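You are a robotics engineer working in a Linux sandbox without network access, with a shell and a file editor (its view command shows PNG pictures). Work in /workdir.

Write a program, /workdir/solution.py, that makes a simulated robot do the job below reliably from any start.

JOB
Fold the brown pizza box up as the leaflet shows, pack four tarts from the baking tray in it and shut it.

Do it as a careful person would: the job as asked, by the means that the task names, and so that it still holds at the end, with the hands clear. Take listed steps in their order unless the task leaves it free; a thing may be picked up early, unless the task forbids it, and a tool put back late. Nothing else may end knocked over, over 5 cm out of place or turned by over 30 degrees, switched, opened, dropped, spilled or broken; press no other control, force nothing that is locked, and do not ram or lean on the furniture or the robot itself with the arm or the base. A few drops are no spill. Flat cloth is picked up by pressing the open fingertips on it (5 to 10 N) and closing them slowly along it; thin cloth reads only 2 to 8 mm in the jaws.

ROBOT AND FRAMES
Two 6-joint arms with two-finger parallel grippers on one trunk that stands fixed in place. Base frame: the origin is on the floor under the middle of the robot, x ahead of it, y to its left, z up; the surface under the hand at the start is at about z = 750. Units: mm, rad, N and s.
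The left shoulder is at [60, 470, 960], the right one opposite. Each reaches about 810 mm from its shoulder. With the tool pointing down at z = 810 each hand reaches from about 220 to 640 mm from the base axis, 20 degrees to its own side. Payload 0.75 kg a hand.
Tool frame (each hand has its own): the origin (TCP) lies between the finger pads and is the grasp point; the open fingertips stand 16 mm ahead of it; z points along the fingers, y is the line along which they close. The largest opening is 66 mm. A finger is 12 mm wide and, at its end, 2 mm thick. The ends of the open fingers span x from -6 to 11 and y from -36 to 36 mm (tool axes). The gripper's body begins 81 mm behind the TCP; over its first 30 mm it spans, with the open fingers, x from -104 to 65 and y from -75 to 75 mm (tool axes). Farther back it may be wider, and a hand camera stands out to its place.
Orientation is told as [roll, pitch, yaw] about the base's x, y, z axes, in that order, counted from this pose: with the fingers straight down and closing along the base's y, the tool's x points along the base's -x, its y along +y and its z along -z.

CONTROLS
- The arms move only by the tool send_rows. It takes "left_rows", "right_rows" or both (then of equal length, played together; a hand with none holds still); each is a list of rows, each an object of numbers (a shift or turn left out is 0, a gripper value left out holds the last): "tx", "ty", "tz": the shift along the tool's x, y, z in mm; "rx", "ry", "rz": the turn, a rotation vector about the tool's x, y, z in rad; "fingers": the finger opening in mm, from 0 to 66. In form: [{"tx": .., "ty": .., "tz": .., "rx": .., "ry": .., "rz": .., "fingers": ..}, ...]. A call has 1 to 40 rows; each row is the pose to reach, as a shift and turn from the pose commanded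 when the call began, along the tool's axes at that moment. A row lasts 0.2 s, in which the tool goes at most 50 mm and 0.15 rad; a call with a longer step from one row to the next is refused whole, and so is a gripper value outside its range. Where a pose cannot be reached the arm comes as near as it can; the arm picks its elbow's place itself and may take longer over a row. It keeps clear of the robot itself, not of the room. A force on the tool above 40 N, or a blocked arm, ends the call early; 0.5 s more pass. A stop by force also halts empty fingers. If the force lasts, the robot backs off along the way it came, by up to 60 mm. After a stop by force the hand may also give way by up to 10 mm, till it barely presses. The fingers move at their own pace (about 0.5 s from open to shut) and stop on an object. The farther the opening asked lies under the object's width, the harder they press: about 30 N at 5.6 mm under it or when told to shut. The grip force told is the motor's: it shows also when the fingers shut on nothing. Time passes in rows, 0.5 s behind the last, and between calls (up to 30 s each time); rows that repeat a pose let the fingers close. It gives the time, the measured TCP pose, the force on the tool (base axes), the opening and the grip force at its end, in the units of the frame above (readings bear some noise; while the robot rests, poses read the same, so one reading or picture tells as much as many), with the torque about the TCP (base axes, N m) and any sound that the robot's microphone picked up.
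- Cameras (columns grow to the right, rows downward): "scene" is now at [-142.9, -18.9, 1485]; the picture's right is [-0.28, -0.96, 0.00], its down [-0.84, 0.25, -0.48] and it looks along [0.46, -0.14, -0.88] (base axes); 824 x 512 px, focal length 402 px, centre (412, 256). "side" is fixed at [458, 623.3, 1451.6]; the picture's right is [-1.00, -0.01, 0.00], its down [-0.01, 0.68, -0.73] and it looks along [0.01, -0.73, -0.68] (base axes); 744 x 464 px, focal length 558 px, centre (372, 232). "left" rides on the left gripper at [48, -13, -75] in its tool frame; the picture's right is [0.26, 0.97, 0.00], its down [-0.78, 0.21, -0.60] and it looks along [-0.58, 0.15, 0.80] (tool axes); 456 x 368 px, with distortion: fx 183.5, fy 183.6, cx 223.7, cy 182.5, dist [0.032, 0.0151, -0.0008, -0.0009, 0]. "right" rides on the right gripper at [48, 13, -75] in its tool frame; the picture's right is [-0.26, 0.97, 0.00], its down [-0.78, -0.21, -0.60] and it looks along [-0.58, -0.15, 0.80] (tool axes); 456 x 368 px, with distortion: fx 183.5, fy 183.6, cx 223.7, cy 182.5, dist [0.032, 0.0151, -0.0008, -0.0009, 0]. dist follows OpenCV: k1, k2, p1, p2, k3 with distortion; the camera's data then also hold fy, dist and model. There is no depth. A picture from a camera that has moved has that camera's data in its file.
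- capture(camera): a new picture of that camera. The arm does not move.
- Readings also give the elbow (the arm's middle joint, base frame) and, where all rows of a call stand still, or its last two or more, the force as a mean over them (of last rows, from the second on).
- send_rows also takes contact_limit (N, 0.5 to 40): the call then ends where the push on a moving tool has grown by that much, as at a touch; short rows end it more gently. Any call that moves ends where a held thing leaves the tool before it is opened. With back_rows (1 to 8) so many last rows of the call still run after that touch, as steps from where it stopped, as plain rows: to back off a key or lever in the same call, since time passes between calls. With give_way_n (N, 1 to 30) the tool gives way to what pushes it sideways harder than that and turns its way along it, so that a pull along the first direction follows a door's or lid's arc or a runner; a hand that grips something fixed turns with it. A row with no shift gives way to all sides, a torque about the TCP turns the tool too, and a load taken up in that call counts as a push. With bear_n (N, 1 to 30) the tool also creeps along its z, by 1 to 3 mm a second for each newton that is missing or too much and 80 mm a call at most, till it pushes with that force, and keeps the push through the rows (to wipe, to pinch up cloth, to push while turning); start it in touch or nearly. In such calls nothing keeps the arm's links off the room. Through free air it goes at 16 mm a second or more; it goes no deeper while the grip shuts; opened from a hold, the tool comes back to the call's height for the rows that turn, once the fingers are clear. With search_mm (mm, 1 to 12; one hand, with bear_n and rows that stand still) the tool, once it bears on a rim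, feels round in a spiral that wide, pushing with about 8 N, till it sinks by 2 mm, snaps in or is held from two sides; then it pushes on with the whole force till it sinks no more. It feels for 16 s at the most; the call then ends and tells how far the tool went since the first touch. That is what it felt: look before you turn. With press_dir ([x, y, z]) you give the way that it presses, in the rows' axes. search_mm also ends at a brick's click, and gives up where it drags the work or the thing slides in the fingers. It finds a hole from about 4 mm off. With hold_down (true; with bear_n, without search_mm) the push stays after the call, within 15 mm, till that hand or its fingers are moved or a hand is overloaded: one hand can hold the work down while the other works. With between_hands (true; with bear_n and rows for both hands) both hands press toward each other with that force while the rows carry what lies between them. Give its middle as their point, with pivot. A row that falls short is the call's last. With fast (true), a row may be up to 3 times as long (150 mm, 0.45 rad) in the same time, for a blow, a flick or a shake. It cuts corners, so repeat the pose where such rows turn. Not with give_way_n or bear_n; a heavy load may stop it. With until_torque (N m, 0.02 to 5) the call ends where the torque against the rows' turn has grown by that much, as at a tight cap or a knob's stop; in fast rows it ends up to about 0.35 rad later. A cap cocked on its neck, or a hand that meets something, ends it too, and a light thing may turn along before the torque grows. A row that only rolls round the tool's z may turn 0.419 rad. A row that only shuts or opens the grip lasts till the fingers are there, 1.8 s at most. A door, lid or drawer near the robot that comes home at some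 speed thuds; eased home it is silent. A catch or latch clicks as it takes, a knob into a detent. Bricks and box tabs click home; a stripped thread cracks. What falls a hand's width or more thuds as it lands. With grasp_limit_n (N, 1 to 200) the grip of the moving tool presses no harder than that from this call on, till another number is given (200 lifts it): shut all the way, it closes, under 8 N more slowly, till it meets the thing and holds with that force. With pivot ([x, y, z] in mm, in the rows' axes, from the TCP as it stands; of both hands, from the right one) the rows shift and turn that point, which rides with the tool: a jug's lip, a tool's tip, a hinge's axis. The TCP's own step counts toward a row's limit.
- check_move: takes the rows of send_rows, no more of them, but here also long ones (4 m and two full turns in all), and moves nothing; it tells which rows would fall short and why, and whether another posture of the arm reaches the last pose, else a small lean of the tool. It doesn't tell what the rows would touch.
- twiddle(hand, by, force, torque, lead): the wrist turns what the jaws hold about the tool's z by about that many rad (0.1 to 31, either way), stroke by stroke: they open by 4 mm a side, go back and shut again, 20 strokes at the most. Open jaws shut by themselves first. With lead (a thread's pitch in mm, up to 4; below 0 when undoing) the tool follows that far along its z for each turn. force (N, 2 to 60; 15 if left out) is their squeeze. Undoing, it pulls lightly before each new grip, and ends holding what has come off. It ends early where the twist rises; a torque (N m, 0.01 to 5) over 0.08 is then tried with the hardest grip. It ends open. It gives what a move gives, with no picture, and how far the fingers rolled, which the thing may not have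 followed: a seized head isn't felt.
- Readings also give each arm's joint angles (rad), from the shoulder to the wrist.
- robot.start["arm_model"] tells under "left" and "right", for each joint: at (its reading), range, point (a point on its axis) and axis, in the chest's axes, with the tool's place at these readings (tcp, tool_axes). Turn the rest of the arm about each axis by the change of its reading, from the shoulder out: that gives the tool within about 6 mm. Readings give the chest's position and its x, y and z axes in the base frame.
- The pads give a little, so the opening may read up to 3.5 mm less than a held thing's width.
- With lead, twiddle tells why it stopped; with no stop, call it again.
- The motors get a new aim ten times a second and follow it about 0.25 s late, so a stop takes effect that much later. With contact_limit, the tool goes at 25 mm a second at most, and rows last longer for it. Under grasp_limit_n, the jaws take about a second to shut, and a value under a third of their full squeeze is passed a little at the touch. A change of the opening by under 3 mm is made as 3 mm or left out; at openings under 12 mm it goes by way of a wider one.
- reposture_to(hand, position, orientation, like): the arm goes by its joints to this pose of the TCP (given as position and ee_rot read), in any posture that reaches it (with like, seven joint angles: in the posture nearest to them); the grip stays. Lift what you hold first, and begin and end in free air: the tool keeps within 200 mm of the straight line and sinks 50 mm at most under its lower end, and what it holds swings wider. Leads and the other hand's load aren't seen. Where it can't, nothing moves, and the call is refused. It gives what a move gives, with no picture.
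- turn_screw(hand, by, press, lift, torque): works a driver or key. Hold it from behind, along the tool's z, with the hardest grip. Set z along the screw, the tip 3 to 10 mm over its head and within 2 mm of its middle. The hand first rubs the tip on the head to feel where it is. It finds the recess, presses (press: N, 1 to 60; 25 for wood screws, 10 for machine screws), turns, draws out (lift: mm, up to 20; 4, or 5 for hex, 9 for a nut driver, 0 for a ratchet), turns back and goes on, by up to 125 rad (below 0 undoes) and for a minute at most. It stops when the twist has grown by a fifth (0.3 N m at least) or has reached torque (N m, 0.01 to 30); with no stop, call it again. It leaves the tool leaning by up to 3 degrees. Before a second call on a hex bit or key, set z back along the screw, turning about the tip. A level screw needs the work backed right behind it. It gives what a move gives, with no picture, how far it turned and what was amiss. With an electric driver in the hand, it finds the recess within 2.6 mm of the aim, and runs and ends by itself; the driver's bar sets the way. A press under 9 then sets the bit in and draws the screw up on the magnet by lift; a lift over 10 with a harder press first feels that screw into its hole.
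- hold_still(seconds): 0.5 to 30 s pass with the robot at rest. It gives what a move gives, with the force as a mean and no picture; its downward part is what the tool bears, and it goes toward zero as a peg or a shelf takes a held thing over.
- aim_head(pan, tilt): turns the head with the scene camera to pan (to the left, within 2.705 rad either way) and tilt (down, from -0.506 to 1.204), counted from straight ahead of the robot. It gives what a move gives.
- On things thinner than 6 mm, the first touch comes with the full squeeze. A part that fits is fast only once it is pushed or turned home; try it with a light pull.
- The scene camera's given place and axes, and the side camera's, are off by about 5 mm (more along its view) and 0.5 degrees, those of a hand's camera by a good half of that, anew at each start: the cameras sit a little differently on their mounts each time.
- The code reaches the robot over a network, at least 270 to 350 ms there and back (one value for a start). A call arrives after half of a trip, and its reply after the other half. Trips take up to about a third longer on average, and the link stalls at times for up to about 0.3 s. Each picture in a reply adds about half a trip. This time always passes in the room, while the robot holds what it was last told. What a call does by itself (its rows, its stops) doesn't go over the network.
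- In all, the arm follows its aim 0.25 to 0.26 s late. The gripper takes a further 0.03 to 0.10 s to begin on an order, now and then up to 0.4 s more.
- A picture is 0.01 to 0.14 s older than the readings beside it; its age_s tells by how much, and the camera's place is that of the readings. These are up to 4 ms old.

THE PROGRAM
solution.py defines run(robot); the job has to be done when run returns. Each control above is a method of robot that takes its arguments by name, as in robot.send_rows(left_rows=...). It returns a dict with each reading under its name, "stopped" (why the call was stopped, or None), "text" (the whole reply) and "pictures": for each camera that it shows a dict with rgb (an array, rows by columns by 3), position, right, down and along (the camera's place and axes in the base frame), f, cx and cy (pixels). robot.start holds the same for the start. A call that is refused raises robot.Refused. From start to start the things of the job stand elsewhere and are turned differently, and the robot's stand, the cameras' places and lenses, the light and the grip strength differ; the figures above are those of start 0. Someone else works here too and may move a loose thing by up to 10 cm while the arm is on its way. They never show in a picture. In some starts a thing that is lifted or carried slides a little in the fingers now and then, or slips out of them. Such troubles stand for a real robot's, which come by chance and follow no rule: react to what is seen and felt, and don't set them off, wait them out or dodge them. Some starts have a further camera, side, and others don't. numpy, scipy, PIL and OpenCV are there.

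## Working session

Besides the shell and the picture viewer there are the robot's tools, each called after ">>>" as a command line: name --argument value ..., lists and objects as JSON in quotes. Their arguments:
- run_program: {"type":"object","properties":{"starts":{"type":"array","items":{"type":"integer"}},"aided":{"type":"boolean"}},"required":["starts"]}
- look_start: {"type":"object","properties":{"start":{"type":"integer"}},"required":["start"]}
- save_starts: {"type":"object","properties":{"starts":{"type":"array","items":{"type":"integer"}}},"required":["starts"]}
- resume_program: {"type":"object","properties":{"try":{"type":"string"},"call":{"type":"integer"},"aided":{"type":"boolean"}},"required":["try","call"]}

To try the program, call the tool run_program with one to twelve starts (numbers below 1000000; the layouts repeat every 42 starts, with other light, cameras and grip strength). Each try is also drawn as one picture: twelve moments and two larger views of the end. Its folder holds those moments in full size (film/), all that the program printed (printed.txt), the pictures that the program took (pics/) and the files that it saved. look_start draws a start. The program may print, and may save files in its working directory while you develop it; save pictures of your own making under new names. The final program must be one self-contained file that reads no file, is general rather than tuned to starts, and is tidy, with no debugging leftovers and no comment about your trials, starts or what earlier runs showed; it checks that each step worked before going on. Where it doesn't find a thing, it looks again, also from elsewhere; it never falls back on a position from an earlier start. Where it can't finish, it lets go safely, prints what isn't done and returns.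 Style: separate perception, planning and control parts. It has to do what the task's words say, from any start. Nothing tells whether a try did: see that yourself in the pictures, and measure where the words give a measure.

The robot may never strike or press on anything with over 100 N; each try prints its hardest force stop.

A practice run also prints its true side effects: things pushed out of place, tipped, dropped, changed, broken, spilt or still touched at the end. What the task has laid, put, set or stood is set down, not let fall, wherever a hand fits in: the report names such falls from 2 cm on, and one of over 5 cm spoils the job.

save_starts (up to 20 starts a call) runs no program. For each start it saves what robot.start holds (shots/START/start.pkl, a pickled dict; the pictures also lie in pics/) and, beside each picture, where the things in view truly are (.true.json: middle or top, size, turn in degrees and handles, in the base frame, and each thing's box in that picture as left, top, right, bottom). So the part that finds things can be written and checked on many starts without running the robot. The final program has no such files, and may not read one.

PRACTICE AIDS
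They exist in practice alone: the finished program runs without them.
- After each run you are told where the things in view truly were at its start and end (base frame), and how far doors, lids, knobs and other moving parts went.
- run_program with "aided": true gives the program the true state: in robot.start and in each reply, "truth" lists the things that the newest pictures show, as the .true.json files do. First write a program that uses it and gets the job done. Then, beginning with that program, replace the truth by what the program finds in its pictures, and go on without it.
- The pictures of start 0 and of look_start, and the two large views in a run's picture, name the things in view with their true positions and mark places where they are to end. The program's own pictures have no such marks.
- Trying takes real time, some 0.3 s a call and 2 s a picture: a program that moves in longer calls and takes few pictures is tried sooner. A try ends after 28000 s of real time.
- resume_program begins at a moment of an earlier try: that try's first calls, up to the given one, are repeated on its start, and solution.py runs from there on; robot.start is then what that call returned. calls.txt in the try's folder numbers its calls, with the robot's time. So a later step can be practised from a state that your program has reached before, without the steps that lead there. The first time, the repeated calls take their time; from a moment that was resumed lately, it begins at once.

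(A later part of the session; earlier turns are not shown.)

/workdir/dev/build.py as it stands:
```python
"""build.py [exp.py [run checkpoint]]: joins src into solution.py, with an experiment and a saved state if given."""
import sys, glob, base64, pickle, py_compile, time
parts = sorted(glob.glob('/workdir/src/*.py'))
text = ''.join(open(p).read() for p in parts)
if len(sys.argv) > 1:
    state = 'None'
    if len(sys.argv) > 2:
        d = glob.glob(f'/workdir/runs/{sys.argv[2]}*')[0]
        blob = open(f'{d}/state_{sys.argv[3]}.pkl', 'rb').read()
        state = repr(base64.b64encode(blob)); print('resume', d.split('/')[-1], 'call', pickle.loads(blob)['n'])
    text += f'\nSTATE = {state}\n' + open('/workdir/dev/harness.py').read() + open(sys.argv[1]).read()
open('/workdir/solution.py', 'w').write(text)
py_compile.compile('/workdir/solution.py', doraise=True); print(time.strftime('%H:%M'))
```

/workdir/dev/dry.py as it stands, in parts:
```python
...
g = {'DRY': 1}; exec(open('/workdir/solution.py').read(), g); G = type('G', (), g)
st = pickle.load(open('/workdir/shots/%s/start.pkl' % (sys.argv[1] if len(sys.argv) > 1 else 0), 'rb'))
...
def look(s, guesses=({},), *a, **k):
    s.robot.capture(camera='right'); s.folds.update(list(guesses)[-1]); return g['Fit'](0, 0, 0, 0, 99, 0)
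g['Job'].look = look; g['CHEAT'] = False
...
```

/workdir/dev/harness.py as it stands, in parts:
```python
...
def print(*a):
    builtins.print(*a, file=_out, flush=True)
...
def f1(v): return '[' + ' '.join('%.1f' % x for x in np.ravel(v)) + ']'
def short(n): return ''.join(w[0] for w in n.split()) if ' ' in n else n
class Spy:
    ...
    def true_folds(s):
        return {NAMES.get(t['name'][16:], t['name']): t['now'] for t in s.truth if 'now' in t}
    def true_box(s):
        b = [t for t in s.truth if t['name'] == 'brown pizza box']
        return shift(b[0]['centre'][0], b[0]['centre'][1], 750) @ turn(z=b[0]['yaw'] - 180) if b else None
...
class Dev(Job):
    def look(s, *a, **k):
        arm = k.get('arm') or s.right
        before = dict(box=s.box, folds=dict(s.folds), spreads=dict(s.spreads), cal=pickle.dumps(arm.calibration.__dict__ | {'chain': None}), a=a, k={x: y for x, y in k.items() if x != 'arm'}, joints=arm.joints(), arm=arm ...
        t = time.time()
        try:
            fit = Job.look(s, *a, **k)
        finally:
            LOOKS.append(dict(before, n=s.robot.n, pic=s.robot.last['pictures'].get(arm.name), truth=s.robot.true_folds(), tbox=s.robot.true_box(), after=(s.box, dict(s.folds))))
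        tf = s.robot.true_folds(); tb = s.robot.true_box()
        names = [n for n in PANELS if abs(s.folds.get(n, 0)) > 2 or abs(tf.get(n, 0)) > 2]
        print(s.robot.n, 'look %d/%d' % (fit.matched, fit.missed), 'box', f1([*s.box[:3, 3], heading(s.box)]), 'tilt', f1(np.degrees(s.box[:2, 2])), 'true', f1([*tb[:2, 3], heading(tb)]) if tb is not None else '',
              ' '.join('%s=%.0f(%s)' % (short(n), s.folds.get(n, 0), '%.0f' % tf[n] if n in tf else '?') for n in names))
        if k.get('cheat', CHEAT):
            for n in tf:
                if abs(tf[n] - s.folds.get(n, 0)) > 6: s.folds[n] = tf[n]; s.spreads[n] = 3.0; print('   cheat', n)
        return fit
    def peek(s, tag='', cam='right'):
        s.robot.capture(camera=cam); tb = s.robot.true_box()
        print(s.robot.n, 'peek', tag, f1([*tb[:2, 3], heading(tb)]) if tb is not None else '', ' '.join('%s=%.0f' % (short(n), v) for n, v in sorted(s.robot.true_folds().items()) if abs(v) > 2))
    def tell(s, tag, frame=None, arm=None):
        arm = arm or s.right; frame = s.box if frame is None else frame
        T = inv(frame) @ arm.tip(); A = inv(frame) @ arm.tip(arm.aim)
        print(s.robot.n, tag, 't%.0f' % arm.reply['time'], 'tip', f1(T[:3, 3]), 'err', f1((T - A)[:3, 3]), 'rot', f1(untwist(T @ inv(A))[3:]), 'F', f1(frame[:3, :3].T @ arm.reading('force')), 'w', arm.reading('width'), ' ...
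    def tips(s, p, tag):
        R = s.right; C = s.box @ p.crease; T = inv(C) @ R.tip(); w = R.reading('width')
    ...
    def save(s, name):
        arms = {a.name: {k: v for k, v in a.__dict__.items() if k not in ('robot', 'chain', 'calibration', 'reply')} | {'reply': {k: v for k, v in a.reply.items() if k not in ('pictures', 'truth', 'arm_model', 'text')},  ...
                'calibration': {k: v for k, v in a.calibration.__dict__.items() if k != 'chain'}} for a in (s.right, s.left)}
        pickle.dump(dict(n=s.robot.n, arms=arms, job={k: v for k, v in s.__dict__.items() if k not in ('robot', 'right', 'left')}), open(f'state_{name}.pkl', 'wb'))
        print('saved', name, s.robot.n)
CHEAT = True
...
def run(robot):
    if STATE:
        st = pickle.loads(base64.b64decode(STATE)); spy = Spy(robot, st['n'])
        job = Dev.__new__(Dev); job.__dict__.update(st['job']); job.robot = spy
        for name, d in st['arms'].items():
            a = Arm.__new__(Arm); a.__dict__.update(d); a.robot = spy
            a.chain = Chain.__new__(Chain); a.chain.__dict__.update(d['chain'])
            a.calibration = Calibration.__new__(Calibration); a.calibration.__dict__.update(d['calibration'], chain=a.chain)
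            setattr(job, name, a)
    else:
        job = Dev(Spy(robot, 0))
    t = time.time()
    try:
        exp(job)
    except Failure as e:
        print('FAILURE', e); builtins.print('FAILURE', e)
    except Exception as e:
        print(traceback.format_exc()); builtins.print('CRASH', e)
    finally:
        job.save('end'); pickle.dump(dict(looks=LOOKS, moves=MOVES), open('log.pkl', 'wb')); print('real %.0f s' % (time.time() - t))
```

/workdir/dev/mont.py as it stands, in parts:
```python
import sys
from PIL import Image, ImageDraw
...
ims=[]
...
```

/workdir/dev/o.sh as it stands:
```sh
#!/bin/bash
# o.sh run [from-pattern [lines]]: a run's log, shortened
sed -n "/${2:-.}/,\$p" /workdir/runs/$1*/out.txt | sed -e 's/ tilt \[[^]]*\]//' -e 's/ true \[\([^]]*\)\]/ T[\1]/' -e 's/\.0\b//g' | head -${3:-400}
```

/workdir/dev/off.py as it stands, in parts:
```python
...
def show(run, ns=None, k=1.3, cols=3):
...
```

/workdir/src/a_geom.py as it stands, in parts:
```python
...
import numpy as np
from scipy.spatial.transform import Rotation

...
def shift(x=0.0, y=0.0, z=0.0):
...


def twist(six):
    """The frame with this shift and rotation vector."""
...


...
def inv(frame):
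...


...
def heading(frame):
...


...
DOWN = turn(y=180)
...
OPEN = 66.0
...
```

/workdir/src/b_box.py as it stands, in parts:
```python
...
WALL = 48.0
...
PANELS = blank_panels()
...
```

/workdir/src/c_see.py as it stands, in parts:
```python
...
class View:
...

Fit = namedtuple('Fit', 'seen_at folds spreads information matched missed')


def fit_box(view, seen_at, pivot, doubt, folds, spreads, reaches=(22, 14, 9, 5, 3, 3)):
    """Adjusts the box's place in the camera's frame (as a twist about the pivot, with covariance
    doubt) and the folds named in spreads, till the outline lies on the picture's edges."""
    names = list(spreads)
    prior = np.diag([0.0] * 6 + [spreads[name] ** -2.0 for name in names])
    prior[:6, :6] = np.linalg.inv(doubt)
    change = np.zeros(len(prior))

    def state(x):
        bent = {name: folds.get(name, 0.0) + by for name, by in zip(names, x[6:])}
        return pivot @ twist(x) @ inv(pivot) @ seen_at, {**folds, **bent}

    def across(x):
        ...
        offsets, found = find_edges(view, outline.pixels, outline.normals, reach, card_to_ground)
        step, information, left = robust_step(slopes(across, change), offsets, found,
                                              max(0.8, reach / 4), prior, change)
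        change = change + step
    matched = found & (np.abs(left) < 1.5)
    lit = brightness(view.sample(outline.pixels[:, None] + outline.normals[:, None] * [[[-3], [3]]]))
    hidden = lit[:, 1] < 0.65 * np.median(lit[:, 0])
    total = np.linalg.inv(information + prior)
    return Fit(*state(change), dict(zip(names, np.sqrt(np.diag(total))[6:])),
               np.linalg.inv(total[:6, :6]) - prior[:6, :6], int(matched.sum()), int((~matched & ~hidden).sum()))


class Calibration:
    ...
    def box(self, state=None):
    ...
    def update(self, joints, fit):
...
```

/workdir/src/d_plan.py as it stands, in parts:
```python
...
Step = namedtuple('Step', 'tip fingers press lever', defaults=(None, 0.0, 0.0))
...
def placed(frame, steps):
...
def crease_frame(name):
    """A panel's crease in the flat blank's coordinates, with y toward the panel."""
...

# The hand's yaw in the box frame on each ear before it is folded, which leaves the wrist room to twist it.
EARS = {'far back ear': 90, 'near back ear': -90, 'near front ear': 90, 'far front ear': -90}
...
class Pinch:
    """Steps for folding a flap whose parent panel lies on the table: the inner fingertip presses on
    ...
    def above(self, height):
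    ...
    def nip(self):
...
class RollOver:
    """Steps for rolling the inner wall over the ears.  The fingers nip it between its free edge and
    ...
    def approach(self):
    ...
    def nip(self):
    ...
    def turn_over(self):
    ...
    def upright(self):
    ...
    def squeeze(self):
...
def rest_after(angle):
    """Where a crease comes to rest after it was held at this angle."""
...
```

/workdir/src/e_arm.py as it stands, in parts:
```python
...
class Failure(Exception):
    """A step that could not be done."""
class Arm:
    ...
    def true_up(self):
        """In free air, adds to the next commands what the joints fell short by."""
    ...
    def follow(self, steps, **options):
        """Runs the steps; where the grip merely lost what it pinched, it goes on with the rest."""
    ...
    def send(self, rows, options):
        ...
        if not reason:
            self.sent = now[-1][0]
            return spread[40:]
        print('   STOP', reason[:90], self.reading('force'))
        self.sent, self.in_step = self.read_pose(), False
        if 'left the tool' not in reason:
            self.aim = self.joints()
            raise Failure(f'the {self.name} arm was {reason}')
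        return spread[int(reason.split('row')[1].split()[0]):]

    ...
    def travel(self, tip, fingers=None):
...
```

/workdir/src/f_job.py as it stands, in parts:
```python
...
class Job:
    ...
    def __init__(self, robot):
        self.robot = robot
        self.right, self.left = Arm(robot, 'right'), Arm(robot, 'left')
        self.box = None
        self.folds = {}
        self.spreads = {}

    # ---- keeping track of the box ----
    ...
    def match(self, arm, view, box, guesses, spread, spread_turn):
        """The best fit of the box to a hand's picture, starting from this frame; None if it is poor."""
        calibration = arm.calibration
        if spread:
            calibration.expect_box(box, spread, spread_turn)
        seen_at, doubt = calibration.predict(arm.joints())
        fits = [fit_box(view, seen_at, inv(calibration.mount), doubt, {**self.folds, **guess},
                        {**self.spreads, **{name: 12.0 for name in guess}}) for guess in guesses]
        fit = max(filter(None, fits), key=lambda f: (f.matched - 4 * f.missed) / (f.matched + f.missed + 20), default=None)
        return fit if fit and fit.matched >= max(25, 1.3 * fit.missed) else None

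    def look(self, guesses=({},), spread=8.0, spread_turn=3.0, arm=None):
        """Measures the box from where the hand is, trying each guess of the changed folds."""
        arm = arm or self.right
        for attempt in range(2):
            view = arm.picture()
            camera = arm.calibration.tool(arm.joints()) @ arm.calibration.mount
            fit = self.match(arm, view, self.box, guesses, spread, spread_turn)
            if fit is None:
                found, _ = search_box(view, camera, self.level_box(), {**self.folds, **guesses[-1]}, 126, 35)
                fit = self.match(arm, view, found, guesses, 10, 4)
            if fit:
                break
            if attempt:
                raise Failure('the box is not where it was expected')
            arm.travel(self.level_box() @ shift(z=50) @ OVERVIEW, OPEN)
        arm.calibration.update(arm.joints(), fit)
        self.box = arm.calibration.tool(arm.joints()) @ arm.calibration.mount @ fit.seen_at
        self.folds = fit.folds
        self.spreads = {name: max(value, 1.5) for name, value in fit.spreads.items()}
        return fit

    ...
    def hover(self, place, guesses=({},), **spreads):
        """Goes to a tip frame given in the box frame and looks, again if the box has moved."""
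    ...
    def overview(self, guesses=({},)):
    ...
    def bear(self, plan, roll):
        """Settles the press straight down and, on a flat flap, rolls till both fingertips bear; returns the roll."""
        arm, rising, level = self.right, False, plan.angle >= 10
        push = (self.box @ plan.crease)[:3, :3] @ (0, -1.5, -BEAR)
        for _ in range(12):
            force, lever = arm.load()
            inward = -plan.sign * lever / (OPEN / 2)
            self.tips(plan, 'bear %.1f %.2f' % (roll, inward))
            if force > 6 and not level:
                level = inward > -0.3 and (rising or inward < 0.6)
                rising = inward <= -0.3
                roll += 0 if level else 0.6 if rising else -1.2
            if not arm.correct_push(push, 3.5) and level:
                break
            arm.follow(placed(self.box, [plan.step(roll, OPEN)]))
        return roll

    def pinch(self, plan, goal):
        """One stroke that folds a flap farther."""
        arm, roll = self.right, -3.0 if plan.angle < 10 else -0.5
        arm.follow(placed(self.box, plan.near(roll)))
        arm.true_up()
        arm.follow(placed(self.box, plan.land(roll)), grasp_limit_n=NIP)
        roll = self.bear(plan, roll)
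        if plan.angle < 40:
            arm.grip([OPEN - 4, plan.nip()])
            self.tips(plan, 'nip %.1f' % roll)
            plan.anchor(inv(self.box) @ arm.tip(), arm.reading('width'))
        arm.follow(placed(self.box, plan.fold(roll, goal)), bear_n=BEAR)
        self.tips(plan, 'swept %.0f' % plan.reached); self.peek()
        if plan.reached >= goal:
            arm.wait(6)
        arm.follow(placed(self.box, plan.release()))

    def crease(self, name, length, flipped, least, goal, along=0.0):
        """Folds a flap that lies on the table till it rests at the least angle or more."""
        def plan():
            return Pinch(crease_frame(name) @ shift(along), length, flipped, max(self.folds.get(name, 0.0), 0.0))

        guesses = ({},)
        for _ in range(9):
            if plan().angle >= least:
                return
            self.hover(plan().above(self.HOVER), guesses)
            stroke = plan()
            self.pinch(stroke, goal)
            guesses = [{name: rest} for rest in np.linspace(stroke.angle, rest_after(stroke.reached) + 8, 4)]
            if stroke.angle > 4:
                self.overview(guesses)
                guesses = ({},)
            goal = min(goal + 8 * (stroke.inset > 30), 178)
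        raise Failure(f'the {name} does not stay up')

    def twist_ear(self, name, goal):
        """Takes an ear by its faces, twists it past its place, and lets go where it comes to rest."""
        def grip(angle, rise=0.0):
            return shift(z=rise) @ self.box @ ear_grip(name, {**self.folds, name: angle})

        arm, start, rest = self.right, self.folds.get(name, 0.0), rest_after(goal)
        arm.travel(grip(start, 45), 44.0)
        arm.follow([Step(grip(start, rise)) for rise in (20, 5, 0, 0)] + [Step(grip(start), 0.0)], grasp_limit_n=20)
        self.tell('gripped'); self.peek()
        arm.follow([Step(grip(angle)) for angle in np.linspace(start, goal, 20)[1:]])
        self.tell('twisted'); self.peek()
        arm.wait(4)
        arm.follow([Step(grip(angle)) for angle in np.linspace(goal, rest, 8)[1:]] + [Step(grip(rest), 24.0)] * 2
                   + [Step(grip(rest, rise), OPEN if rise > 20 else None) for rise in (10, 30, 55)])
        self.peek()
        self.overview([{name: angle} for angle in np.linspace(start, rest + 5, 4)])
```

```bash
cd /workdir && python3 - <<'E'
p='src/d_plan.py'; s=open(p).read()
s=s.replace('''# The hand's yaw in the box frame on each ear''','''# What is folded by pinching: its hinges, crease and length, whether the hand is turned about,
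# the least angle to rest at and the angle to bend it to.
Flap = namedtuple('Flap', 'hinges crease length flipped least goal')
FLAPS = {
    'near side': Flap(['near side'], crease_frame('near side'), WALL, False, 78, 148),
    'far side': Flap(['far side'], crease_frame('far side'), WALL, True, 78, 148),
    'inner wall': Flap(['top', 'inner'], shift(0, 143), 48.5, False, 92, 176),
    'front wall': Flap(['front'], crease_frame('front'), 54.5, False, 47, 100),
    'lid flap': Flap(['flap'], crease_frame('flap'), 38.0, True, 95, 176),
    'near wing': Flap(['near wing'], shift(0, -240) @ crease_frame('near wing'), 39.0, False, 90, 170),
    'far wing': Flap(['far wing'], shift(0, -240) @ crease_frame('far wing'), 39.0, True, 90, 170),
}

# The hand's yaw in the box frame on each ear''')
open(p,'w').write(s)
p='src/f_job.py'; s=open(p).read()
a=s.index('    def crease(self'); b=s.index('    def twist_ear')
s=s[:a]+'''    def angle(self, flap):
        return max(sum(self.folds.get(name, 0.0) for name in flap.hinges), 0.0)

    def crease(self, name):
        """Folds a flap that lies on the table till it rests at its least angle or more."""
        flap, guesses = FLAPS[name], ({},)
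        count, corner = len(flap.hinges), 6.0 * (name == 'front wall')

        def plan():
            return Pinch(flap.crease, flap.length, flap.flipped, self.angle(flap) + corner)

        for _ in range(9):
            if self.angle(flap) >= flap.least:
                return
            self.hover(plan().above(self.HOVER + 3 * corner), guesses)
            stroke, before = plan(), self.angle(flap) / count
            self.pinch(stroke, flap.goal)
            guesses = [dict.fromkeys(flap.hinges, rest)
                       for rest in np.linspace(before, rest_after(stroke.reached / count) + 4, 4)]
            if stroke.angle > 4:
                self.overview(guesses)
                guesses = ({},)
        raise Failure(f'the {name} does not stay up')

'''+s[b:]
s=s.replace("self.tips(plan, 'bear %.1f %.2f' % (roll, inward))\n            ","")
s=s.replace("        roll = self.bear(plan, roll)\n","        roll = self.bear(plan, roll); self.tips(plan, 'bear %.1f' % roll)\n")
open(p,'w').write(s)
p='dev/harness.py'; s=open(p).read()
s=s.replace("        tf = s.robot.true_folds(); tb = s.robot.true_box()\n        names = [n for n in PANELS if abs(s.folds.get(n, 0)) > 2 or abs(tf.get(n, 0)) > 2]",
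"        tf = s.robot.true_folds(); tb = s.robot.true_box()\n        names = [n for n in PANELS if abs(s.folds.get(n, 0) - tf.get(n, s.folds.get(n, 0))) > 4.5 or abs(s.folds.get(n, 0) - before['folds'].get(n, 0)) > 2.5]")
s=s.replace("""' '.join('%s=%.0f' % (short(n), v) for n, v in sorted(s.robot.true_folds().items()) if abs(v) > 2))""","""' '.join('%s=%.0f' % (short(n), v) for n, v in sorted(s.robot.true_folds().items()) if abs(v - s.folds.get(n, 0)) > 3.5 or short(n) in tag.split()))""")
s=s.replace("'tilt', f1(np.degrees(s.box[:2, 2])), 'true', f1([*tb[:2, 3], heading(tb)]) if tb is not None else ''","'T' + f1([*tb[:2, 3], heading(tb)]) if tb is not None else ''")
s=s.replace("""        if k.get('cheat', CHEAT):
            for n in tf:
                if abs(tf[n] - s.folds.get(n, 0)) > 6: s.folds[n] = tf[n]; s.spreads[n] = 3.0; print('   cheat', n)""","""        if CHEAT:
            for n in tf:
                if abs(tf[n] - s.folds.get(n, 0)) > 6: s.folds[n] = tf[n]; s.spreads[n] = 3.0""")
open(p,'w').write(s)
E
cat > dev/x2.py <<'E'
def exp(j):
    R = j.right
    j.folds.update(top=31, inner=40.5)
    j.crease('inner wall'); j.save('inner')
    j.crease('front wall'); j.peek(cam='scene'); j.save('raised')
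E
python3 dev/build.py dev/x2.py 022_start0 end && python3 dev/dry.py 0
```

```text
resume 022_start0 call 298
19:20
sim time 68.70000000000022
```

>>> resume_program --try "022_start0" --call 298 --aided true

```text
start 0: the program ran to its end; ended at 824 s after 85 calls; force stops 0; side effects: none; picture: runs/024_start0/film.png
truly, at the start (base frame, mm): brown pizza box middle [438.0, -149.0, 751.0], turned 156.0 degrees; tart middle [501.0, 224.0, 764.0], turned 87.0 degrees; brown pizza box inside top [438.0, -150.0, 753.0], turned 156.0 degrees; tart middle [564.0, 124.0, 764.0], turned 37.0 degrees; tart middle [583.0, 206.0, 764.0], turned 137.0 degrees; tart middle [482.0, 143.0, 764.0], turned -13.0 degrees; baking tray middle [532.0, 174.0, 754.0], turned -13.0 degrees; brown pizza box right front ear middle [385.0, 3.0, 751.0], turned to -0.0 degrees (shut 90.0, open 0.0); brown pizza box right side middle [337.0, -104.0, 751.0], turned to 0.0 degrees (shut 90.0, open 0.0); red towel middle [416.0, 440.0, 771.0], its own corners [[446.0, 491.0, 751.0], [460.0, 377.0, 751.0], [414.0, 402.0, 787.0], [389.0, 546.0, 751.0]], 27% lying open; brown pizza box right back ear middle [291.0, -209.0, 751.0], turned to 0.0 degrees (shut 90.0, open 0.0); brown pizza box inner wall middle [508.0, 7.0, 751.0], turned to 0.0 degrees (shut 90.0, open 0.0); brown pizza box wall top middle [497.0, -18.0, 751.0], turned to -0.0 degrees (shut 90.0, open 0.0); brown pizza box front wall middle [486.0, -43.0, 751.0], turned to -0.0 degrees (shut 90.0, open 0.0); brown pizza box back wall middle [391.0, -255.0, 751.0], turned to -0.0 degrees (shut 90.0, open 0.0); brown pizza box right lid wing middle [253.0, -317.0, 751.0], turned to 0.0 degrees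 (shut 90.0, open 0.0)
truly, at the end (base frame, mm): brown pizza box middle [412.0, -551.0, 751.0], turned -173.0 degrees; tart middle [501.0, 224.0, 764.0], turned 87.0 degrees; brown pizza box inside top [412.0, -553.0, 753.0], turned -173.0 degrees; tart middle [564.0, 124.0, 764.0], turned 37.0 degrees; tart middle [583.0, 206.0, 764.0], turned 137.0 degrees; tart middle [482.0, 143.0, 764.0], turned -13.0 degrees; brown pizza box right back ear middle [355.0, -651.0, 783.0], turned to 82.1 degrees (shut 90.0, open 0.0); brown pizza box left back ear middle [491.0, -634.0, 783.0], turned to 83.7 degrees (shut 90.0, open 0.0); brown pizza box back wall middle [426.0, -666.0, 752.0], turned to 0.1 degrees (shut 90.0, open 0.0); brown pizza box right side middle [318.0, -563.0, 774.0], turned to 70.8 degrees (shut 90.0, open 0.0); brown pizza box left side middle [506.0, -540.0, 774.0], turned to 71.3 degrees (shut 90.0, open 0.0); brown pizza box lid middle [439.0, -776.0, 752.0], turned to -0.1 degrees (shut 90.0, open 0.0); brown pizza box inner wall middle [399.0, -444.0, 813.0], turned to 57.8 degrees (shut 90.0, open 0.0); brown pizza box right front ear middle [335.0, -469.0, 784.0], turned to 85.3 degrees (shut 90.0, open 0.0); brown pizza box right lid wing middle [340.0, -791.0, 752.0], turned to 0.2 degrees (shut 90.0, open 0.0); brown pizza box left front ear middle [468.0, -453.0, 784.0], turned to 83.4 degrees (shut 90.0, open 0.0)
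truly, parts that move: brown pizza box right front ear turns from 90 (shut) to 0 (open) degrees: -0 at the start, -0 to 141.9 on the way, 85.3 at the end; brown pizza box right side turns from 90 (shut) to 0 (open) degrees: 0 at the start, 0 to 81.1 on the way, 70.8 at the end; brown pizza box right back ear turns from 90 (shut) to 0 (open) degrees: 0 at the start, 0 to 82.6 on the way, 82.1 at the end; brown pizza box inner wall turns from 90 (shut) to 0 (open) degrees: 0 at the start, 0 to 122.6 on the way, 57.8 at the end; brown pizza box wall top turns from 90 (shut) to 0 (open) degrees: -0 at the start, -0 to 56.3 on the way, 22.5 at the end; brown pizza box front wall turns from 90 (shut) to 0 (open) degrees: -0 at the start, -0.1 to 98.1 on the way, 50.9 at the end; brown pizza box back wall turns from 90 (shut) to 0 (open) degrees: -0 at the start, -0.3 to 0.8 on the way, 0.1 at the end; brown pizza box right lid wing turns from 90 (shut) to 0 (open) degrees: 0 at the start, 0 to 0.2 on the way, 0.2 at the end
```

```bash
cd /workdir && dev/o.sh 024 | cut -c1-190
```

```text
300 look 78/0 box [400.4 -416.7 750.3 6.4] T[393 -410 7] 
302 bear -0.5 inner [-43.2 1.6] /43 outer [22.5 1] w 65.7 g 0.1 F [-1 -0.2 15.1]
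303 swept 176 inner [-42.7 2.5] /43 outer [-22.8 8.2] w 20.7 g 10.2 F [-1.2 1.2 13.2]
304 peek  [393 -410 7] inner=122 ns=81 top=56
309 look 151/21 box [400.2 -422.9 750.2 6.8] T[393 -414 7] top=52(?) inner=54(?)
saved inner 309
311 look 117/4 box [399.3 -418.9 750.7 6.7] T[393 -414 7] inner=56(72)
315 bear -1.8 inner [-6.3 1.2] /6 outer [59.4 -1.2] w 65.7 g 0 F [2.2 1.3 13.3]
316 nip -1.8 inner [-2.7 1.5] /6 outer [53.1 -0.3] w 55.8 g 8.2 F [3.2 1.3 13]
317 swept 55 inner [-0.2 4.1] /4 outer [34.3 39.6] w 49.5 g 5.1 F [-1 3.3 25.6]
318 peek  [394 -415 7] ffe=93 front=46 inner=64 nfe=91 ns=81
322 look 113/39 box [399 -432.5 750.2 7.1] T[392 -423 8] front=15(?)
324 look 101/15 box [397.9 -429.4 750.5 7.2] T[392 -423 8] top=49(33) inner=71(64)
326 bear -0.5 inner [-8.5 1.6] /9 outer [55.1 0.9] w 63.6 g 0.2 F [0.3 -0.4 14.7]
327 nip -0.5 inner [-7.4 1.5] /9 outer [48.1 0.7] w 55.5 g 7.1 F [0.1 -1.4 14.5]
   STOP stopped in row 8 (right hand): the held thing left the tool; the commanded pose is now the [-0.8, -0.1, 3.7]
328 swept 73 inner [-0.1 4] /6 outer [30.4 36.2] w 44.4 g 0.8 F [-0.8 0 3.7]
329 peek  [392 -426 8] front=69 inner=58 top=40
333 look 160/20 box [402.5 -442.3 750 6.8] T[396 -433 7] front=30(?) inner=63(58)
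335 look 120/1 box [401.5 -439.8 750 6.9] T[396 -433 7] front=34(34)
337 bear -0.5 inner [-17.8 1.9] /18 outer [48.2 1.3] w 66 g 0.1 F [2.1 0.3 13.6]
338 swept 101 inner [-12.7 3.8] /18 outer [16.5 29.6] w 39 g 6.5 F [-3.1 2.6 26.4]
339 peek  [396 -433 7] ffe=98 front=92 inner=54 nfe=99 ns=80
   STOP stopped in row 3 (right hand): the held thing left the tool; the commanded pose is now the [1.4, -0.2, -2]
345 look 155/17 box [403.5 -461 749.9 7.1] T[397 -452 7] front=40(?)
347 look 74/32 box [403 -463.4 750.3 7.1] T[397 -452 7] front=39(48)
352 bear -0.5 inner [-28.1 1.4] /27 outer [37.3 0.3] w 65.4 g 0 F [1.9 2.3 17.3]
353 swept 103 inner [-25.8 2] /27 outer [8.6 15.3] w 36.9 g 8.9 F [-3.5 3.9 18.4]
354 peek  [397 -454 8] ffe=132 fs=76 front=97 nfe=142 ns=78 top=23
359 look 120/52 box [408.3 -494 750.2 6.8] T[402 -485 7] front=44(?) ns=84(76) fs=82(74)
361 look 78/7 box [407.3 -494.4 750.3 6.8] T[402 -485 7] front=44(50) top=30(25)
363 bear -0.5 inner [-23.7 1.3] /24 outer [42.3 0.5] w 66 g 0 F [2 -0.1 14]
   STOP stopped in row 8 (right hand): the held thing left the tool; the commanded pose is now the [-0.3, -0.1, 5.6]
364 swept 101 inner [-17.2 2.2] /24 outer [11.7 16.8] w 32.4 g 0.1 F [-0.3 -0.1 5.6]
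365 peek  [403 -488 8] ffe=118 fs=70 front=94 inner=54 nfe=118 ns=69 top=21
370 look 149/15 box [414.2 -523.3 750.1 6.6] T[408 -515 7] ns=74(69)
372 look 78/31 box [414.2 -526.3 750.3 6.7] T[408 -515 7] front=41(51) top=29(22) ns=74(69) fs=75(70)
375 bear -0.5 inner [-30 1] /29 outer [35.7 0.2] w 65.7 g 0.1 F [-1 1.9 18.6]
376 swept 106 inner [-28.3 1.4] /29 outer [-5.2 8.8] w 24.3 g 2.4 F [-3.3 1.3 17.8]
377 peek  [410 -533 7] ffe=104 front=93 inner=50 nfe=104 top=11
382 look 111/83 box [416 -537.7 749.7 6.4] T[412 -551 7] front=65(?)
383 peek  [412 -551 7] ns=71
saved raised 383
saved end 383
real 155 s
```

```bash
cd /workdir && python3 - <<'E'
exec(open('/workdir/dev/off.py').read())
show('024',[309,311,333,335,345,347],k=1.1)
E
```

```text
(no output)
```

View /workdir/v/m.png

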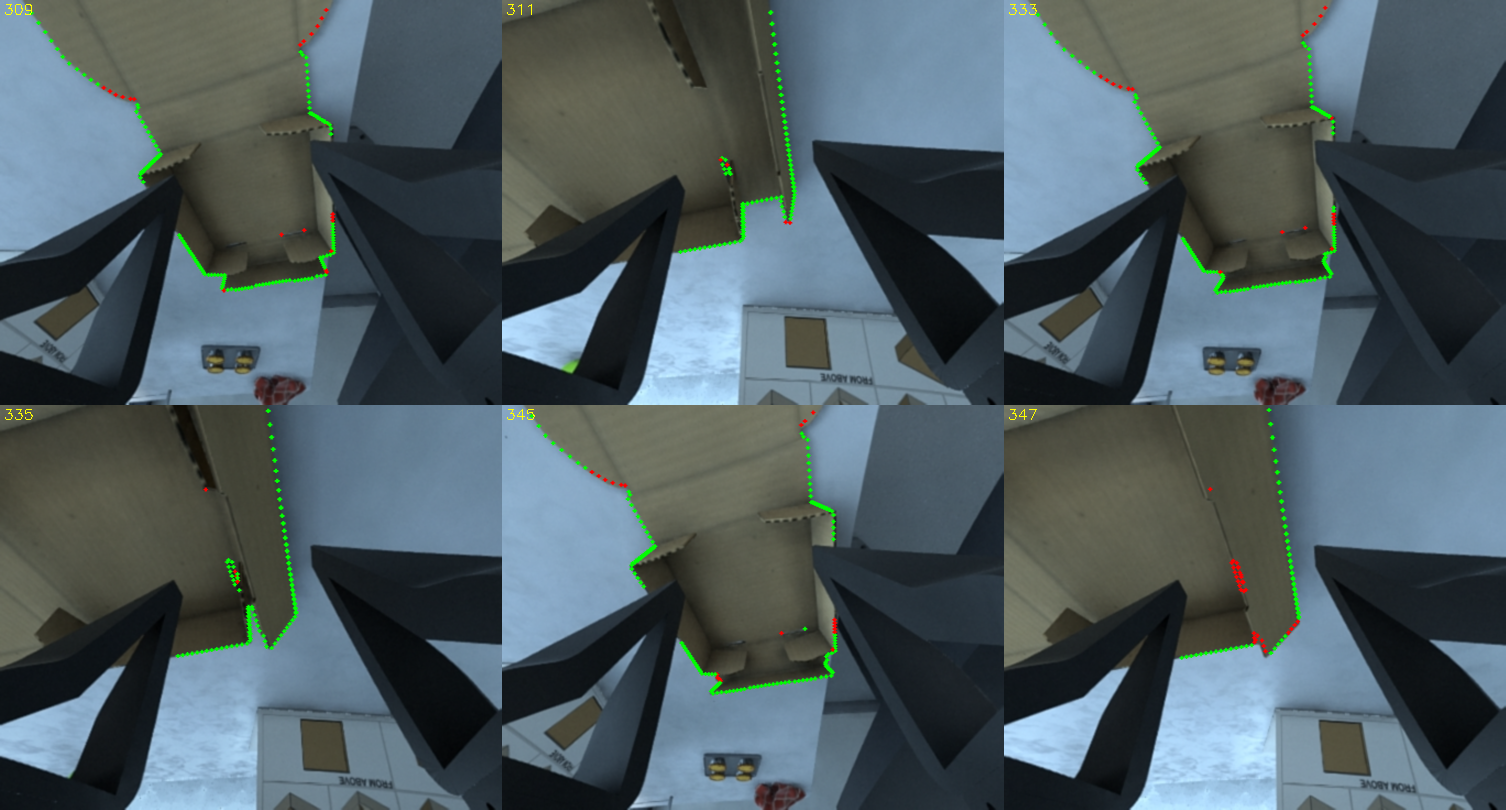

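```bash
cd /workdir && python3 - <<'E'
p='src/c_see.py'; s=open(p).read()
s=s.replace("Fit = namedtuple('Fit', 'seen_at folds spreads information matched missed')","""Fit = namedtuple('Fit', 'seen_at shape information matched missed')


class Shape:
    \"\"\"The angles of the creases that have been bent, and their covariance.\"\"\"

    def __init__(self, folds=(), doubt=np.zeros((0, 0))):
        self.folds, self.doubt = dict(folds), doubt

    def guessing(self, guess, spread=10.0):
        folds = {**self.folds, **guess}
        doubt = np.pad(self.doubt, (0, len(folds) - len(self.folds))) + 0.5 * np.eye(len(folds))
        for number, name in enumerate(folds):
            if name in guess:
                doubt[number] = doubt[:, number] = 0
                doubt[number, number] = spread ** 2
        return Shape(folds, doubt)""")
a=s.index('def fit_box('); b=s.index('    def state(x):')
s=s[:a]+'''def fit_box(view, seen_at, pivot, doubt, shape, reaches=(22, 14, 9, 5, 3, 3)):
    """Adjusts the box's place in the camera's frame (as a twist about the pivot, with covariance
    doubt) and its shape, till the outline lies on the picture's edges."""
    prior = np.linalg.inv(block_diag(doubt, shape.doubt))
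    change = np.zeros(len(prior))

'''+s[b:]
s=s.replace('''        bent = {name: folds.get(name, 0.0) + by for name, by in zip(names, x[6:])}
        return pivot @ twist(x) @ inv(pivot) @ seen_at, {**folds, **bent}
''','''        bent = {name: angle + by for (name, angle), by in zip(shape.folds.items(), x[6:])}
        return pivot @ twist(x) @ inv(pivot) @ seen_at, bent
''')
s=s.replace('''    return Fit(*state(change), dict(zip(names, np.sqrt(np.diag(total))[6:])),
               np.linalg.inv(total[:6, :6]) - prior[:6, :6], int(matched.sum()), int((~matched & ~hidden).sum()))''','''    place, bent = state(change)
    return Fit(place, Shape(bent, total[6:, 6:]), np.linalg.inv(total[:6, :6]) - prior[:6, :6],
               int(matched.sum()), int((~matched & ~hidden).sum()))''')
open(p,'w').write(s)
p='src/a_geom.py'; s=open(p).read()
s=s.replace("from scipy.spatial","from scipy.linalg import block_diag\nfrom scipy.spatial")
open(p,'w').write(s)
p='src/f_job.py'; s=open(p).read()
s=s.replace('''        self.folds = {}
        self.spreads = {}
''','''        self.shape = Shape()

    @property
    def folds(self):
        return self.shape.folds
''')
s=s.replace('''doubt, {**self.folds, **guess},
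                        {**self.spreads, **{name: 12.0 for name in guess}}) for guess in guesses]''','''doubt, self.shape.guessing(guess))
                for guess in guesses]''')
s=s.replace('''        self.folds = fit.folds
        self.spreads = {name: max(value, 1.5) for name, value in fit.spreads.items()}
''','''        self.shape = fit.shape
''')
s=s.replace('''            guesses = [dict.fromkeys(flap.hinges, rest)
                       for rest in np.linspace(before, rest_after(stroke.reached / count) + 4, 4)]
            if stroke.angle > 4:
                self.overview(guesses)
                guesses = ({},)
''','''            guesses = [dict.fromkeys(flap.hinges, rest)
                       for rest in np.linspace(before, rest_after(stroke.reached / count) + 4, 4)]
            if corner:
                guesses = [{**guess, 'top': self.folds['top'] - 4, 'inner': self.folds['inner'] - 4} for guess in guesses]
            if stroke.angle > 4:
                self.overview(guesses)
                guesses = ({},)
            if corner and stroke.reached >= flap.goal and self.angle(flap) > 36:
                return
''')
s+='''
    def roll_over(self):
        arm = self.right
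        self.hover(shift(0, 110, 125) @ DOWN)
        plan = RollOver(self.folds)
        arm.travel(self.box @ shift(z=30) @ plan.approach()[0].tip, OPEN)
        arm.follow(placed(self.box, plan.approach()))
        arm.true_up()
        arm.follow(placed(self.box, plan.approach()[-1:] + [plan.nip()]), grasp_limit_n=18)
        self.tell('nip'); self.peek('front top inner ffe nfe')
        steps = plan.turn_over()
        for part in (steps[:5], steps[5:10], steps[10:], plan.upright()[:4], plan.upright()[4:], plan.squeeze()):
            arm.follow(placed(self.box, part))
            self.tell('w %.0f' % part[-1].fingers); self.peek('front top inner ffe nfe')
        arm.grip([0, 0], grasp_limit_n=30)
        self.tell('squeezed'); self.peek('front top inner ffe nfe')
        tip = plan.squeeze()[-1].tip
        arm.follow(placed(self.box, [Step(tip, 40.0)] * 2 + [Step(shift(z=rise) @ tip, OPEN) for rise in (20, 50, 90)]))
        self.peek('front top inner ffe nfe')
        self.overview([{'front': 90, 'top': 90, 'inner': 90}, {'front': 50, 'top': 45, 'inner': 60}])
'''
open(p,'w').write(s)
p='src/e_arm.py'; s=open(p).read()
s=s.replace("return spread[int(reason.split('row')[1].split()[0]):]","return spread[min(int(reason.split('row')[1].split()[0]), len(spread) - 1):]")
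open(p,'w').write(s)
p='dev/harness.py'; s=open(p).read()
s=s.replace("folds=dict(s.folds), spreads=dict(s.spreads),","folds=dict(s.folds), shape=dict(s.shape.__dict__),")
s=s.replace("s.folds[n] = tf[n]; s.spreads[n] = 3.0","s.shape = s.shape.guessing({n: tf[n]}, 3.0)")
s=s.replace("job={k: v for k, v in s.__dict__.items() if k not in ('robot', 'right', 'left')}","job={k: v for k, v in s.__dict__.items() if k not in ('robot', 'right', 'left', 'shape')}, shape=s.shape.__dict__")
s=s.replace("job.robot = spy\n","job.robot = spy\n        job.shape = Shape(**st['shape']) if 'shape' in st else Shape().guessing(job.__dict__.pop('folds'), 3.0)\n")
open(p,'w').write(s)
p='dev/dry.py'; s=open(p).read()
s=s.replace("s.folds.update(list(guesses)[-1]); return g['Fit'](0, 0, 0, 0, 99, 0)","s.shape = s.shape.guessing(list(guesses)[-1]); return g['Fit'](0, 0, 0, 99, 0)")
open(p,'w').write(s)
E
cat > dev/x2.py <<'E'
def exp(j):
    j.crease('front wall'); j.save('raised')
    j.roll_over(); j.save('front')
E
python3 dev/build.py dev/x2.py 024_start0 inner && python3 dev/dry.py 0
```

```text
resume 024_start0 call 309
19:30
sim time 72.30000000000024
```

>>> resume_program --try "024_start0" --call 309 --aided true

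```text
start 0: the program ran to its end; ended at 782 s after 65 calls; force stops 0; side effects: none; picture: runs/025_start0/film.png
truly, at the start (base frame, mm): brown pizza box middle [438.0, -149.0, 751.0], turned 156.0 degrees; tart middle [501.0, 224.0, 764.0], turned 87.0 degrees; brown pizza box inside top [438.0, -150.0, 753.0], turned 156.0 degrees; tart middle [564.0, 124.0, 764.0], turned 37.0 degrees; tart middle [583.0, 206.0, 764.0], turned 137.0 degrees; tart middle [482.0, 143.0, 764.0], turned -13.0 degrees; baking tray middle [532.0, 174.0, 754.0], turned -13.0 degrees; brown pizza box right front ear middle [385.0, 3.0, 751.0], turned to -0.0 degrees (shut 90.0, open 0.0); brown pizza box right side middle [337.0, -104.0, 751.0], turned to 0.0 degrees (shut 90.0, open 0.0); red towel middle [416.0, 440.0, 771.0], its own corners [[446.0, 491.0, 751.0], [460.0, 377.0, 751.0], [414.0, 402.0, 787.0], [389.0, 546.0, 751.0]], 27% lying open; brown pizza box right back ear middle [291.0, -209.0, 751.0], turned to 0.0 degrees (shut 90.0, open 0.0); brown pizza box inner wall middle [508.0, 7.0, 751.0], turned to 0.0 degrees (shut 90.0, open 0.0); brown pizza box wall top middle [497.0, -18.0, 751.0], turned to -0.0 degrees (shut 90.0, open 0.0); brown pizza box front wall middle [486.0, -43.0, 751.0], turned to -0.0 degrees (shut 90.0, open 0.0); brown pizza box back wall middle [391.0, -255.0, 751.0], turned to -0.0 degrees (shut 90.0, open 0.0); brown pizza box right lid wing middle [253.0, -317.0, 751.0], turned to 0.0 degrees (shut 90.0, open 0.0)
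truly, at the end (base frame, mm): brown pizza box middle [399.0, -463.0, 751.0], turned -172.0 degrees; tart middle [501.0, 224.0, 764.0], turned 87.0 degrees; brown pizza box inside top [400.0, -465.0, 753.0], turned -172.0 degrees; tart middle [564.0, 124.0, 764.0], turned 37.0 degrees; tart middle [583.0, 206.0, 764.0], turned 137.0 degrees; tart middle [482.0, 143.0, 764.0], turned -13.0 degrees; brown pizza box right back ear middle [349.0, -563.0, 779.0], turned to 82.1 degrees (shut 90.0, open 0.0); brown pizza box left back ear middle [475.0, -545.0, 779.0], turned to 83.8 degrees (shut 90.0, open 0.0); brown pizza box back wall middle [415.0, -578.0, 751.0], turned to 0.0 degrees (shut 90.0, open 0.0); brown pizza box right side middle [310.0, -475.0, 775.0], turned to 81.1 degrees (shut 90.0, open 0.0); brown pizza box lid middle [430.0, -687.0, 751.0], turned to -0.0 degrees (shut 90.0, open 0.0); brown pizza box left side middle [489.0, -451.0, 775.0], turned to 81.1 degrees (shut 90.0, open 0.0); brown pizza box right lid wing middle [331.0, -704.0, 752.0], turned to 0.2 degrees (shut 90.0, open 0.0); brown pizza box inner wall middle [385.0, -357.0, 821.0], turned to 44.1 degrees (shut 90.0, open 0.0); brown pizza box right front ear middle [327.0, -383.0, 780.0], turned to 88.7 degrees (shut 90.0, open 0.0); brown pizza box left lid wing middle [530.0, -677.0, 752.0], turned to 0.2 degrees (shut 90.0, open 0.0)
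truly, parts that move: brown pizza box right front ear turns from 90 (shut) to 0 (open) degrees: -0 at the start, -0 to 150.8 on the way, 88.7 at the end; brown pizza box right side turns from 90 (shut) to 0 (open) degrees: 0 at the start, 0 to 86.5 on the way, 81.1 at the end; brown pizza box right back ear turns from 90 (shut) to 0 (open) degrees: 0 at the start, 0 to 82.6 on the way, 82.1 at the end; brown pizza box inner wall turns from 90 (shut) to 0 (open) degrees: 0 at the start, 0 to 122.6 on the way, 44.1 at the end; brown pizza box wall top turns from 90 (shut) to 0 (open) degrees: -0 at the start, -0.7 to 56.3 on the way, 12.4 at the end; brown pizza box front wall turns from 90 (shut) to 0 (open) degrees: -0 at the start, -0.1 to 104.4 on the way, 59.9 at the end; brown pizza box back wall turns from 90 (shut) to 0 (open) degrees: -0 at the start, -0.2 to 0.9 on the way, 0 at the end; brown pizza box right lid wing turns from 90 (shut) to 0 (open) degrees: 0 at the start, 0 to 0.2 on the way, 0.2 at the end
FAILURE the box is not where it was expected
```

```bash
cd /workdir && dev/o.sh 025 | cut -c1-190
```

```text
311 look 118/4 box [399.5 -419.1 750.7 6.7] T[393 -414 7] inner=54(72)
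316 bear -1.8 inner [-5.5 1.3] /6 outer [60.1 -0.8] w 65.7 g 0.1 F [-0.9 0.3 14.3]
317 nip -1.8 inner [-3.7 1.2] /6 outer [52.9 -0.5] w 56.7 g 7.8 F [-1.9 -0.1 13.4]
318 swept 55 inner [1.6 3.7] /4 outer [36.7 39.4] w 50.1 g 6.7 F [-1.4 4.2 25.7]
319 peek  [394 -414 7] ffe=94 front=46 inner=64 nfe=92 ns=81
323 look 157/16 box [401.2 -436.2 750.2 6.8] T[394 -427 7] front=15(?) top=39(?) inner=61(?)
325 look 119/1 box [400.3 -433.7 750.3 6.9] T[394 -427 7] front=20(21) top=39(33)
327 bear -0.5 inner [-11.2 1.4] /10 outer [54.8 0.7] w 66 g 0.1 F [-1.5 0.5 16.1]
328 nip -0.5 inner [-10.3 1.5] /10 outer [47.9 0.6] w 58.2 g 11.4 F [-1.6 -1.9 18.1]
329 swept 81 inner [-2.4 3.7] /11 outer [28.4 35.3] w 44.1 g 8 F [-2.9 2.8 27.3]
330 peek  [395 -431 8] ffe=96 front=68 nfe=92 top=46
334 look 159/17 box [401.6 -448.4 749.9 7.3] T[395 -439 8] front=29(?) top=36(?)
336 look 121/1 box [400.5 -445.9 750.2 7.4] T[395 -439 8] front=34(34)
338 bear -0.5 inner [-17 1.5] /17 outer [49 0.8] w 66 g 0.1 F [-0.2 0.7 17.1]
339 nip -0.5 inner [-16.2 1.6] /17 outer [37.8 0.9] w 54 g 2.9 F [-1.4 -2.4 19.3]
340 swept 100 inner [-9.4 3.2] /14 outer [13.2 24.7] w 31.2 g 1.5 F [-0.9 2.8 25.3]
341 peek  [395 -438 8] ffe=151 fs=71 front=103 inner=50 nfe=151 ns=71 top=27
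346 look 115/60 box [401.4 -464.7 750.3 7.8] T[395 -455 8] front=52(?) top=32(?) inner=54(58) ns=84(69) nfe=84(89) fs=82(69)
saved raised 346
348 look 83/0 box [399.2 -461.7 750.3 7.8] T[395 -455 8] top=30(25) nfe=84(89) ffe=83(89)
351 nip t751 tip [-0.6 98.3 51.3] err [-0.6 -1.8 -2] rot [-0.2 0.1 -0.1] F [-0.3 -0.4 -0.3] w 47.1 g 15.4
352 peek front top inner ffe nfe [396 -465 8] ffe=89 front=35 inner=87 nfe=89 top=15
353 w 41 t753 tip [1.3 84.2 45.5] err [1.3 -1.5 0.2] rot [-0.7 -0 -0] F [2.6 0.4 -1.8] w 46.8 g 16.2
354 peek front top inner ffe nfe [398 -464 8] ffe=107 front=57 inner=90 nfe=107 top=18
355 w 40 t756 tip [1 80.5 38.3] err [1 -1.4 0.8] rot [-0 -0.1 0.7] F [1.7 -1.1 4.2] w 45 g 15.7
356 peek front top inner ffe nfe [398 -455 9] ffe=141 fs=86 front=80 inner=87 nfe=141 ns=86 top=20
357 w 40 t759 tip [-0.4 82.3 30.7] err [-0.4 -0.2 -0.4] rot [-0.2 0.2 0.3] F [-2.2 0.2 1.2] w 39 g 0.1
358 peek front top inner ffe nfe [401 -480 9] ffe=89 fs=81 front=66 inner=72 nfe=89 ns=81 top=27
359 w 34 t762 tip [0.1 84.4 17.5] err [0.1 0.2 1] rot [-0 0.3 0.5] F [3 0.9 -0.1] w 33.3 g 0.9
360 peek front top inner ffe nfe [401 -483 9] ffe=89 fs=81 front=56 inner=72 nfe=89 ns=81 top=28
   STOP stopped in row 4 (right hand): the held thing left the tool; the commanded pose is now the [-1.5, 0.5, 0.2]
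362 w 18 t766 tip [2.5 75.8 6.3] err [2.5 -0.5 1] rot [-0.4 -0.1 -0.3] F [-0.1 0.7 0.3] w 18.3 g 1.3
363 peek front top inner ffe nfe [401 -481 8] ffe=89 fs=81 front=62 inner=43 nfe=89 ns=81 top=21
364 w 0 t768 tip [3.9 84.2 9.6] err [3.9 -1.6 4.3] rot [-0.5 -0.6 -0.3] F [-1.8 -1.2 2.1] w 3 g 29.7
365 peek front top inner ffe nfe [399 -464 8] ffe=89 fs=81 front=83 inner=23 nfe=89 ns=81 top=-0
366 squeezed t770 tip [3.9 84.6 10.2] err [3.9 -1.2 4.9] rot [-0.3 -0.4 -0.5] F [-1.6 -0.7 -0.8] w 3 g 30.5
367 peek front top inner ffe nfe [399 -463 8] ffe=89 fs=81 front=83 inner=23 nfe=89 ns=81 top=-1
369 peek front top inner ffe nfe [399 -463 8] ffe=89 fs=81 front=60 inner=44 nfe=89 ns=81
FAILURE the box is not where it was expected
saved end 374
real 122 s
```

```bash
cd /workdir && ls runs/025_start0/pics | tail -32 | grep png | tr '\n' ' '; cd runs/025_start0/pics; F=$(ls *_right.png | tail -11 | head -6); python3 ../../../dev/mont.py /workdir/v/m.png 3 1.5 $(for f in $F; do echo $f:60,40,400,330:g; done)
```

```text
387_right.png 389_right.png 394_right.png 400_right.png 402_right.png 406_right.png 408_right.png 410_right.png 412_right.png 414_right.png 417_right.png 419_right.png 421_right.png 423_right.png 426_right.png 429_right.png 
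```

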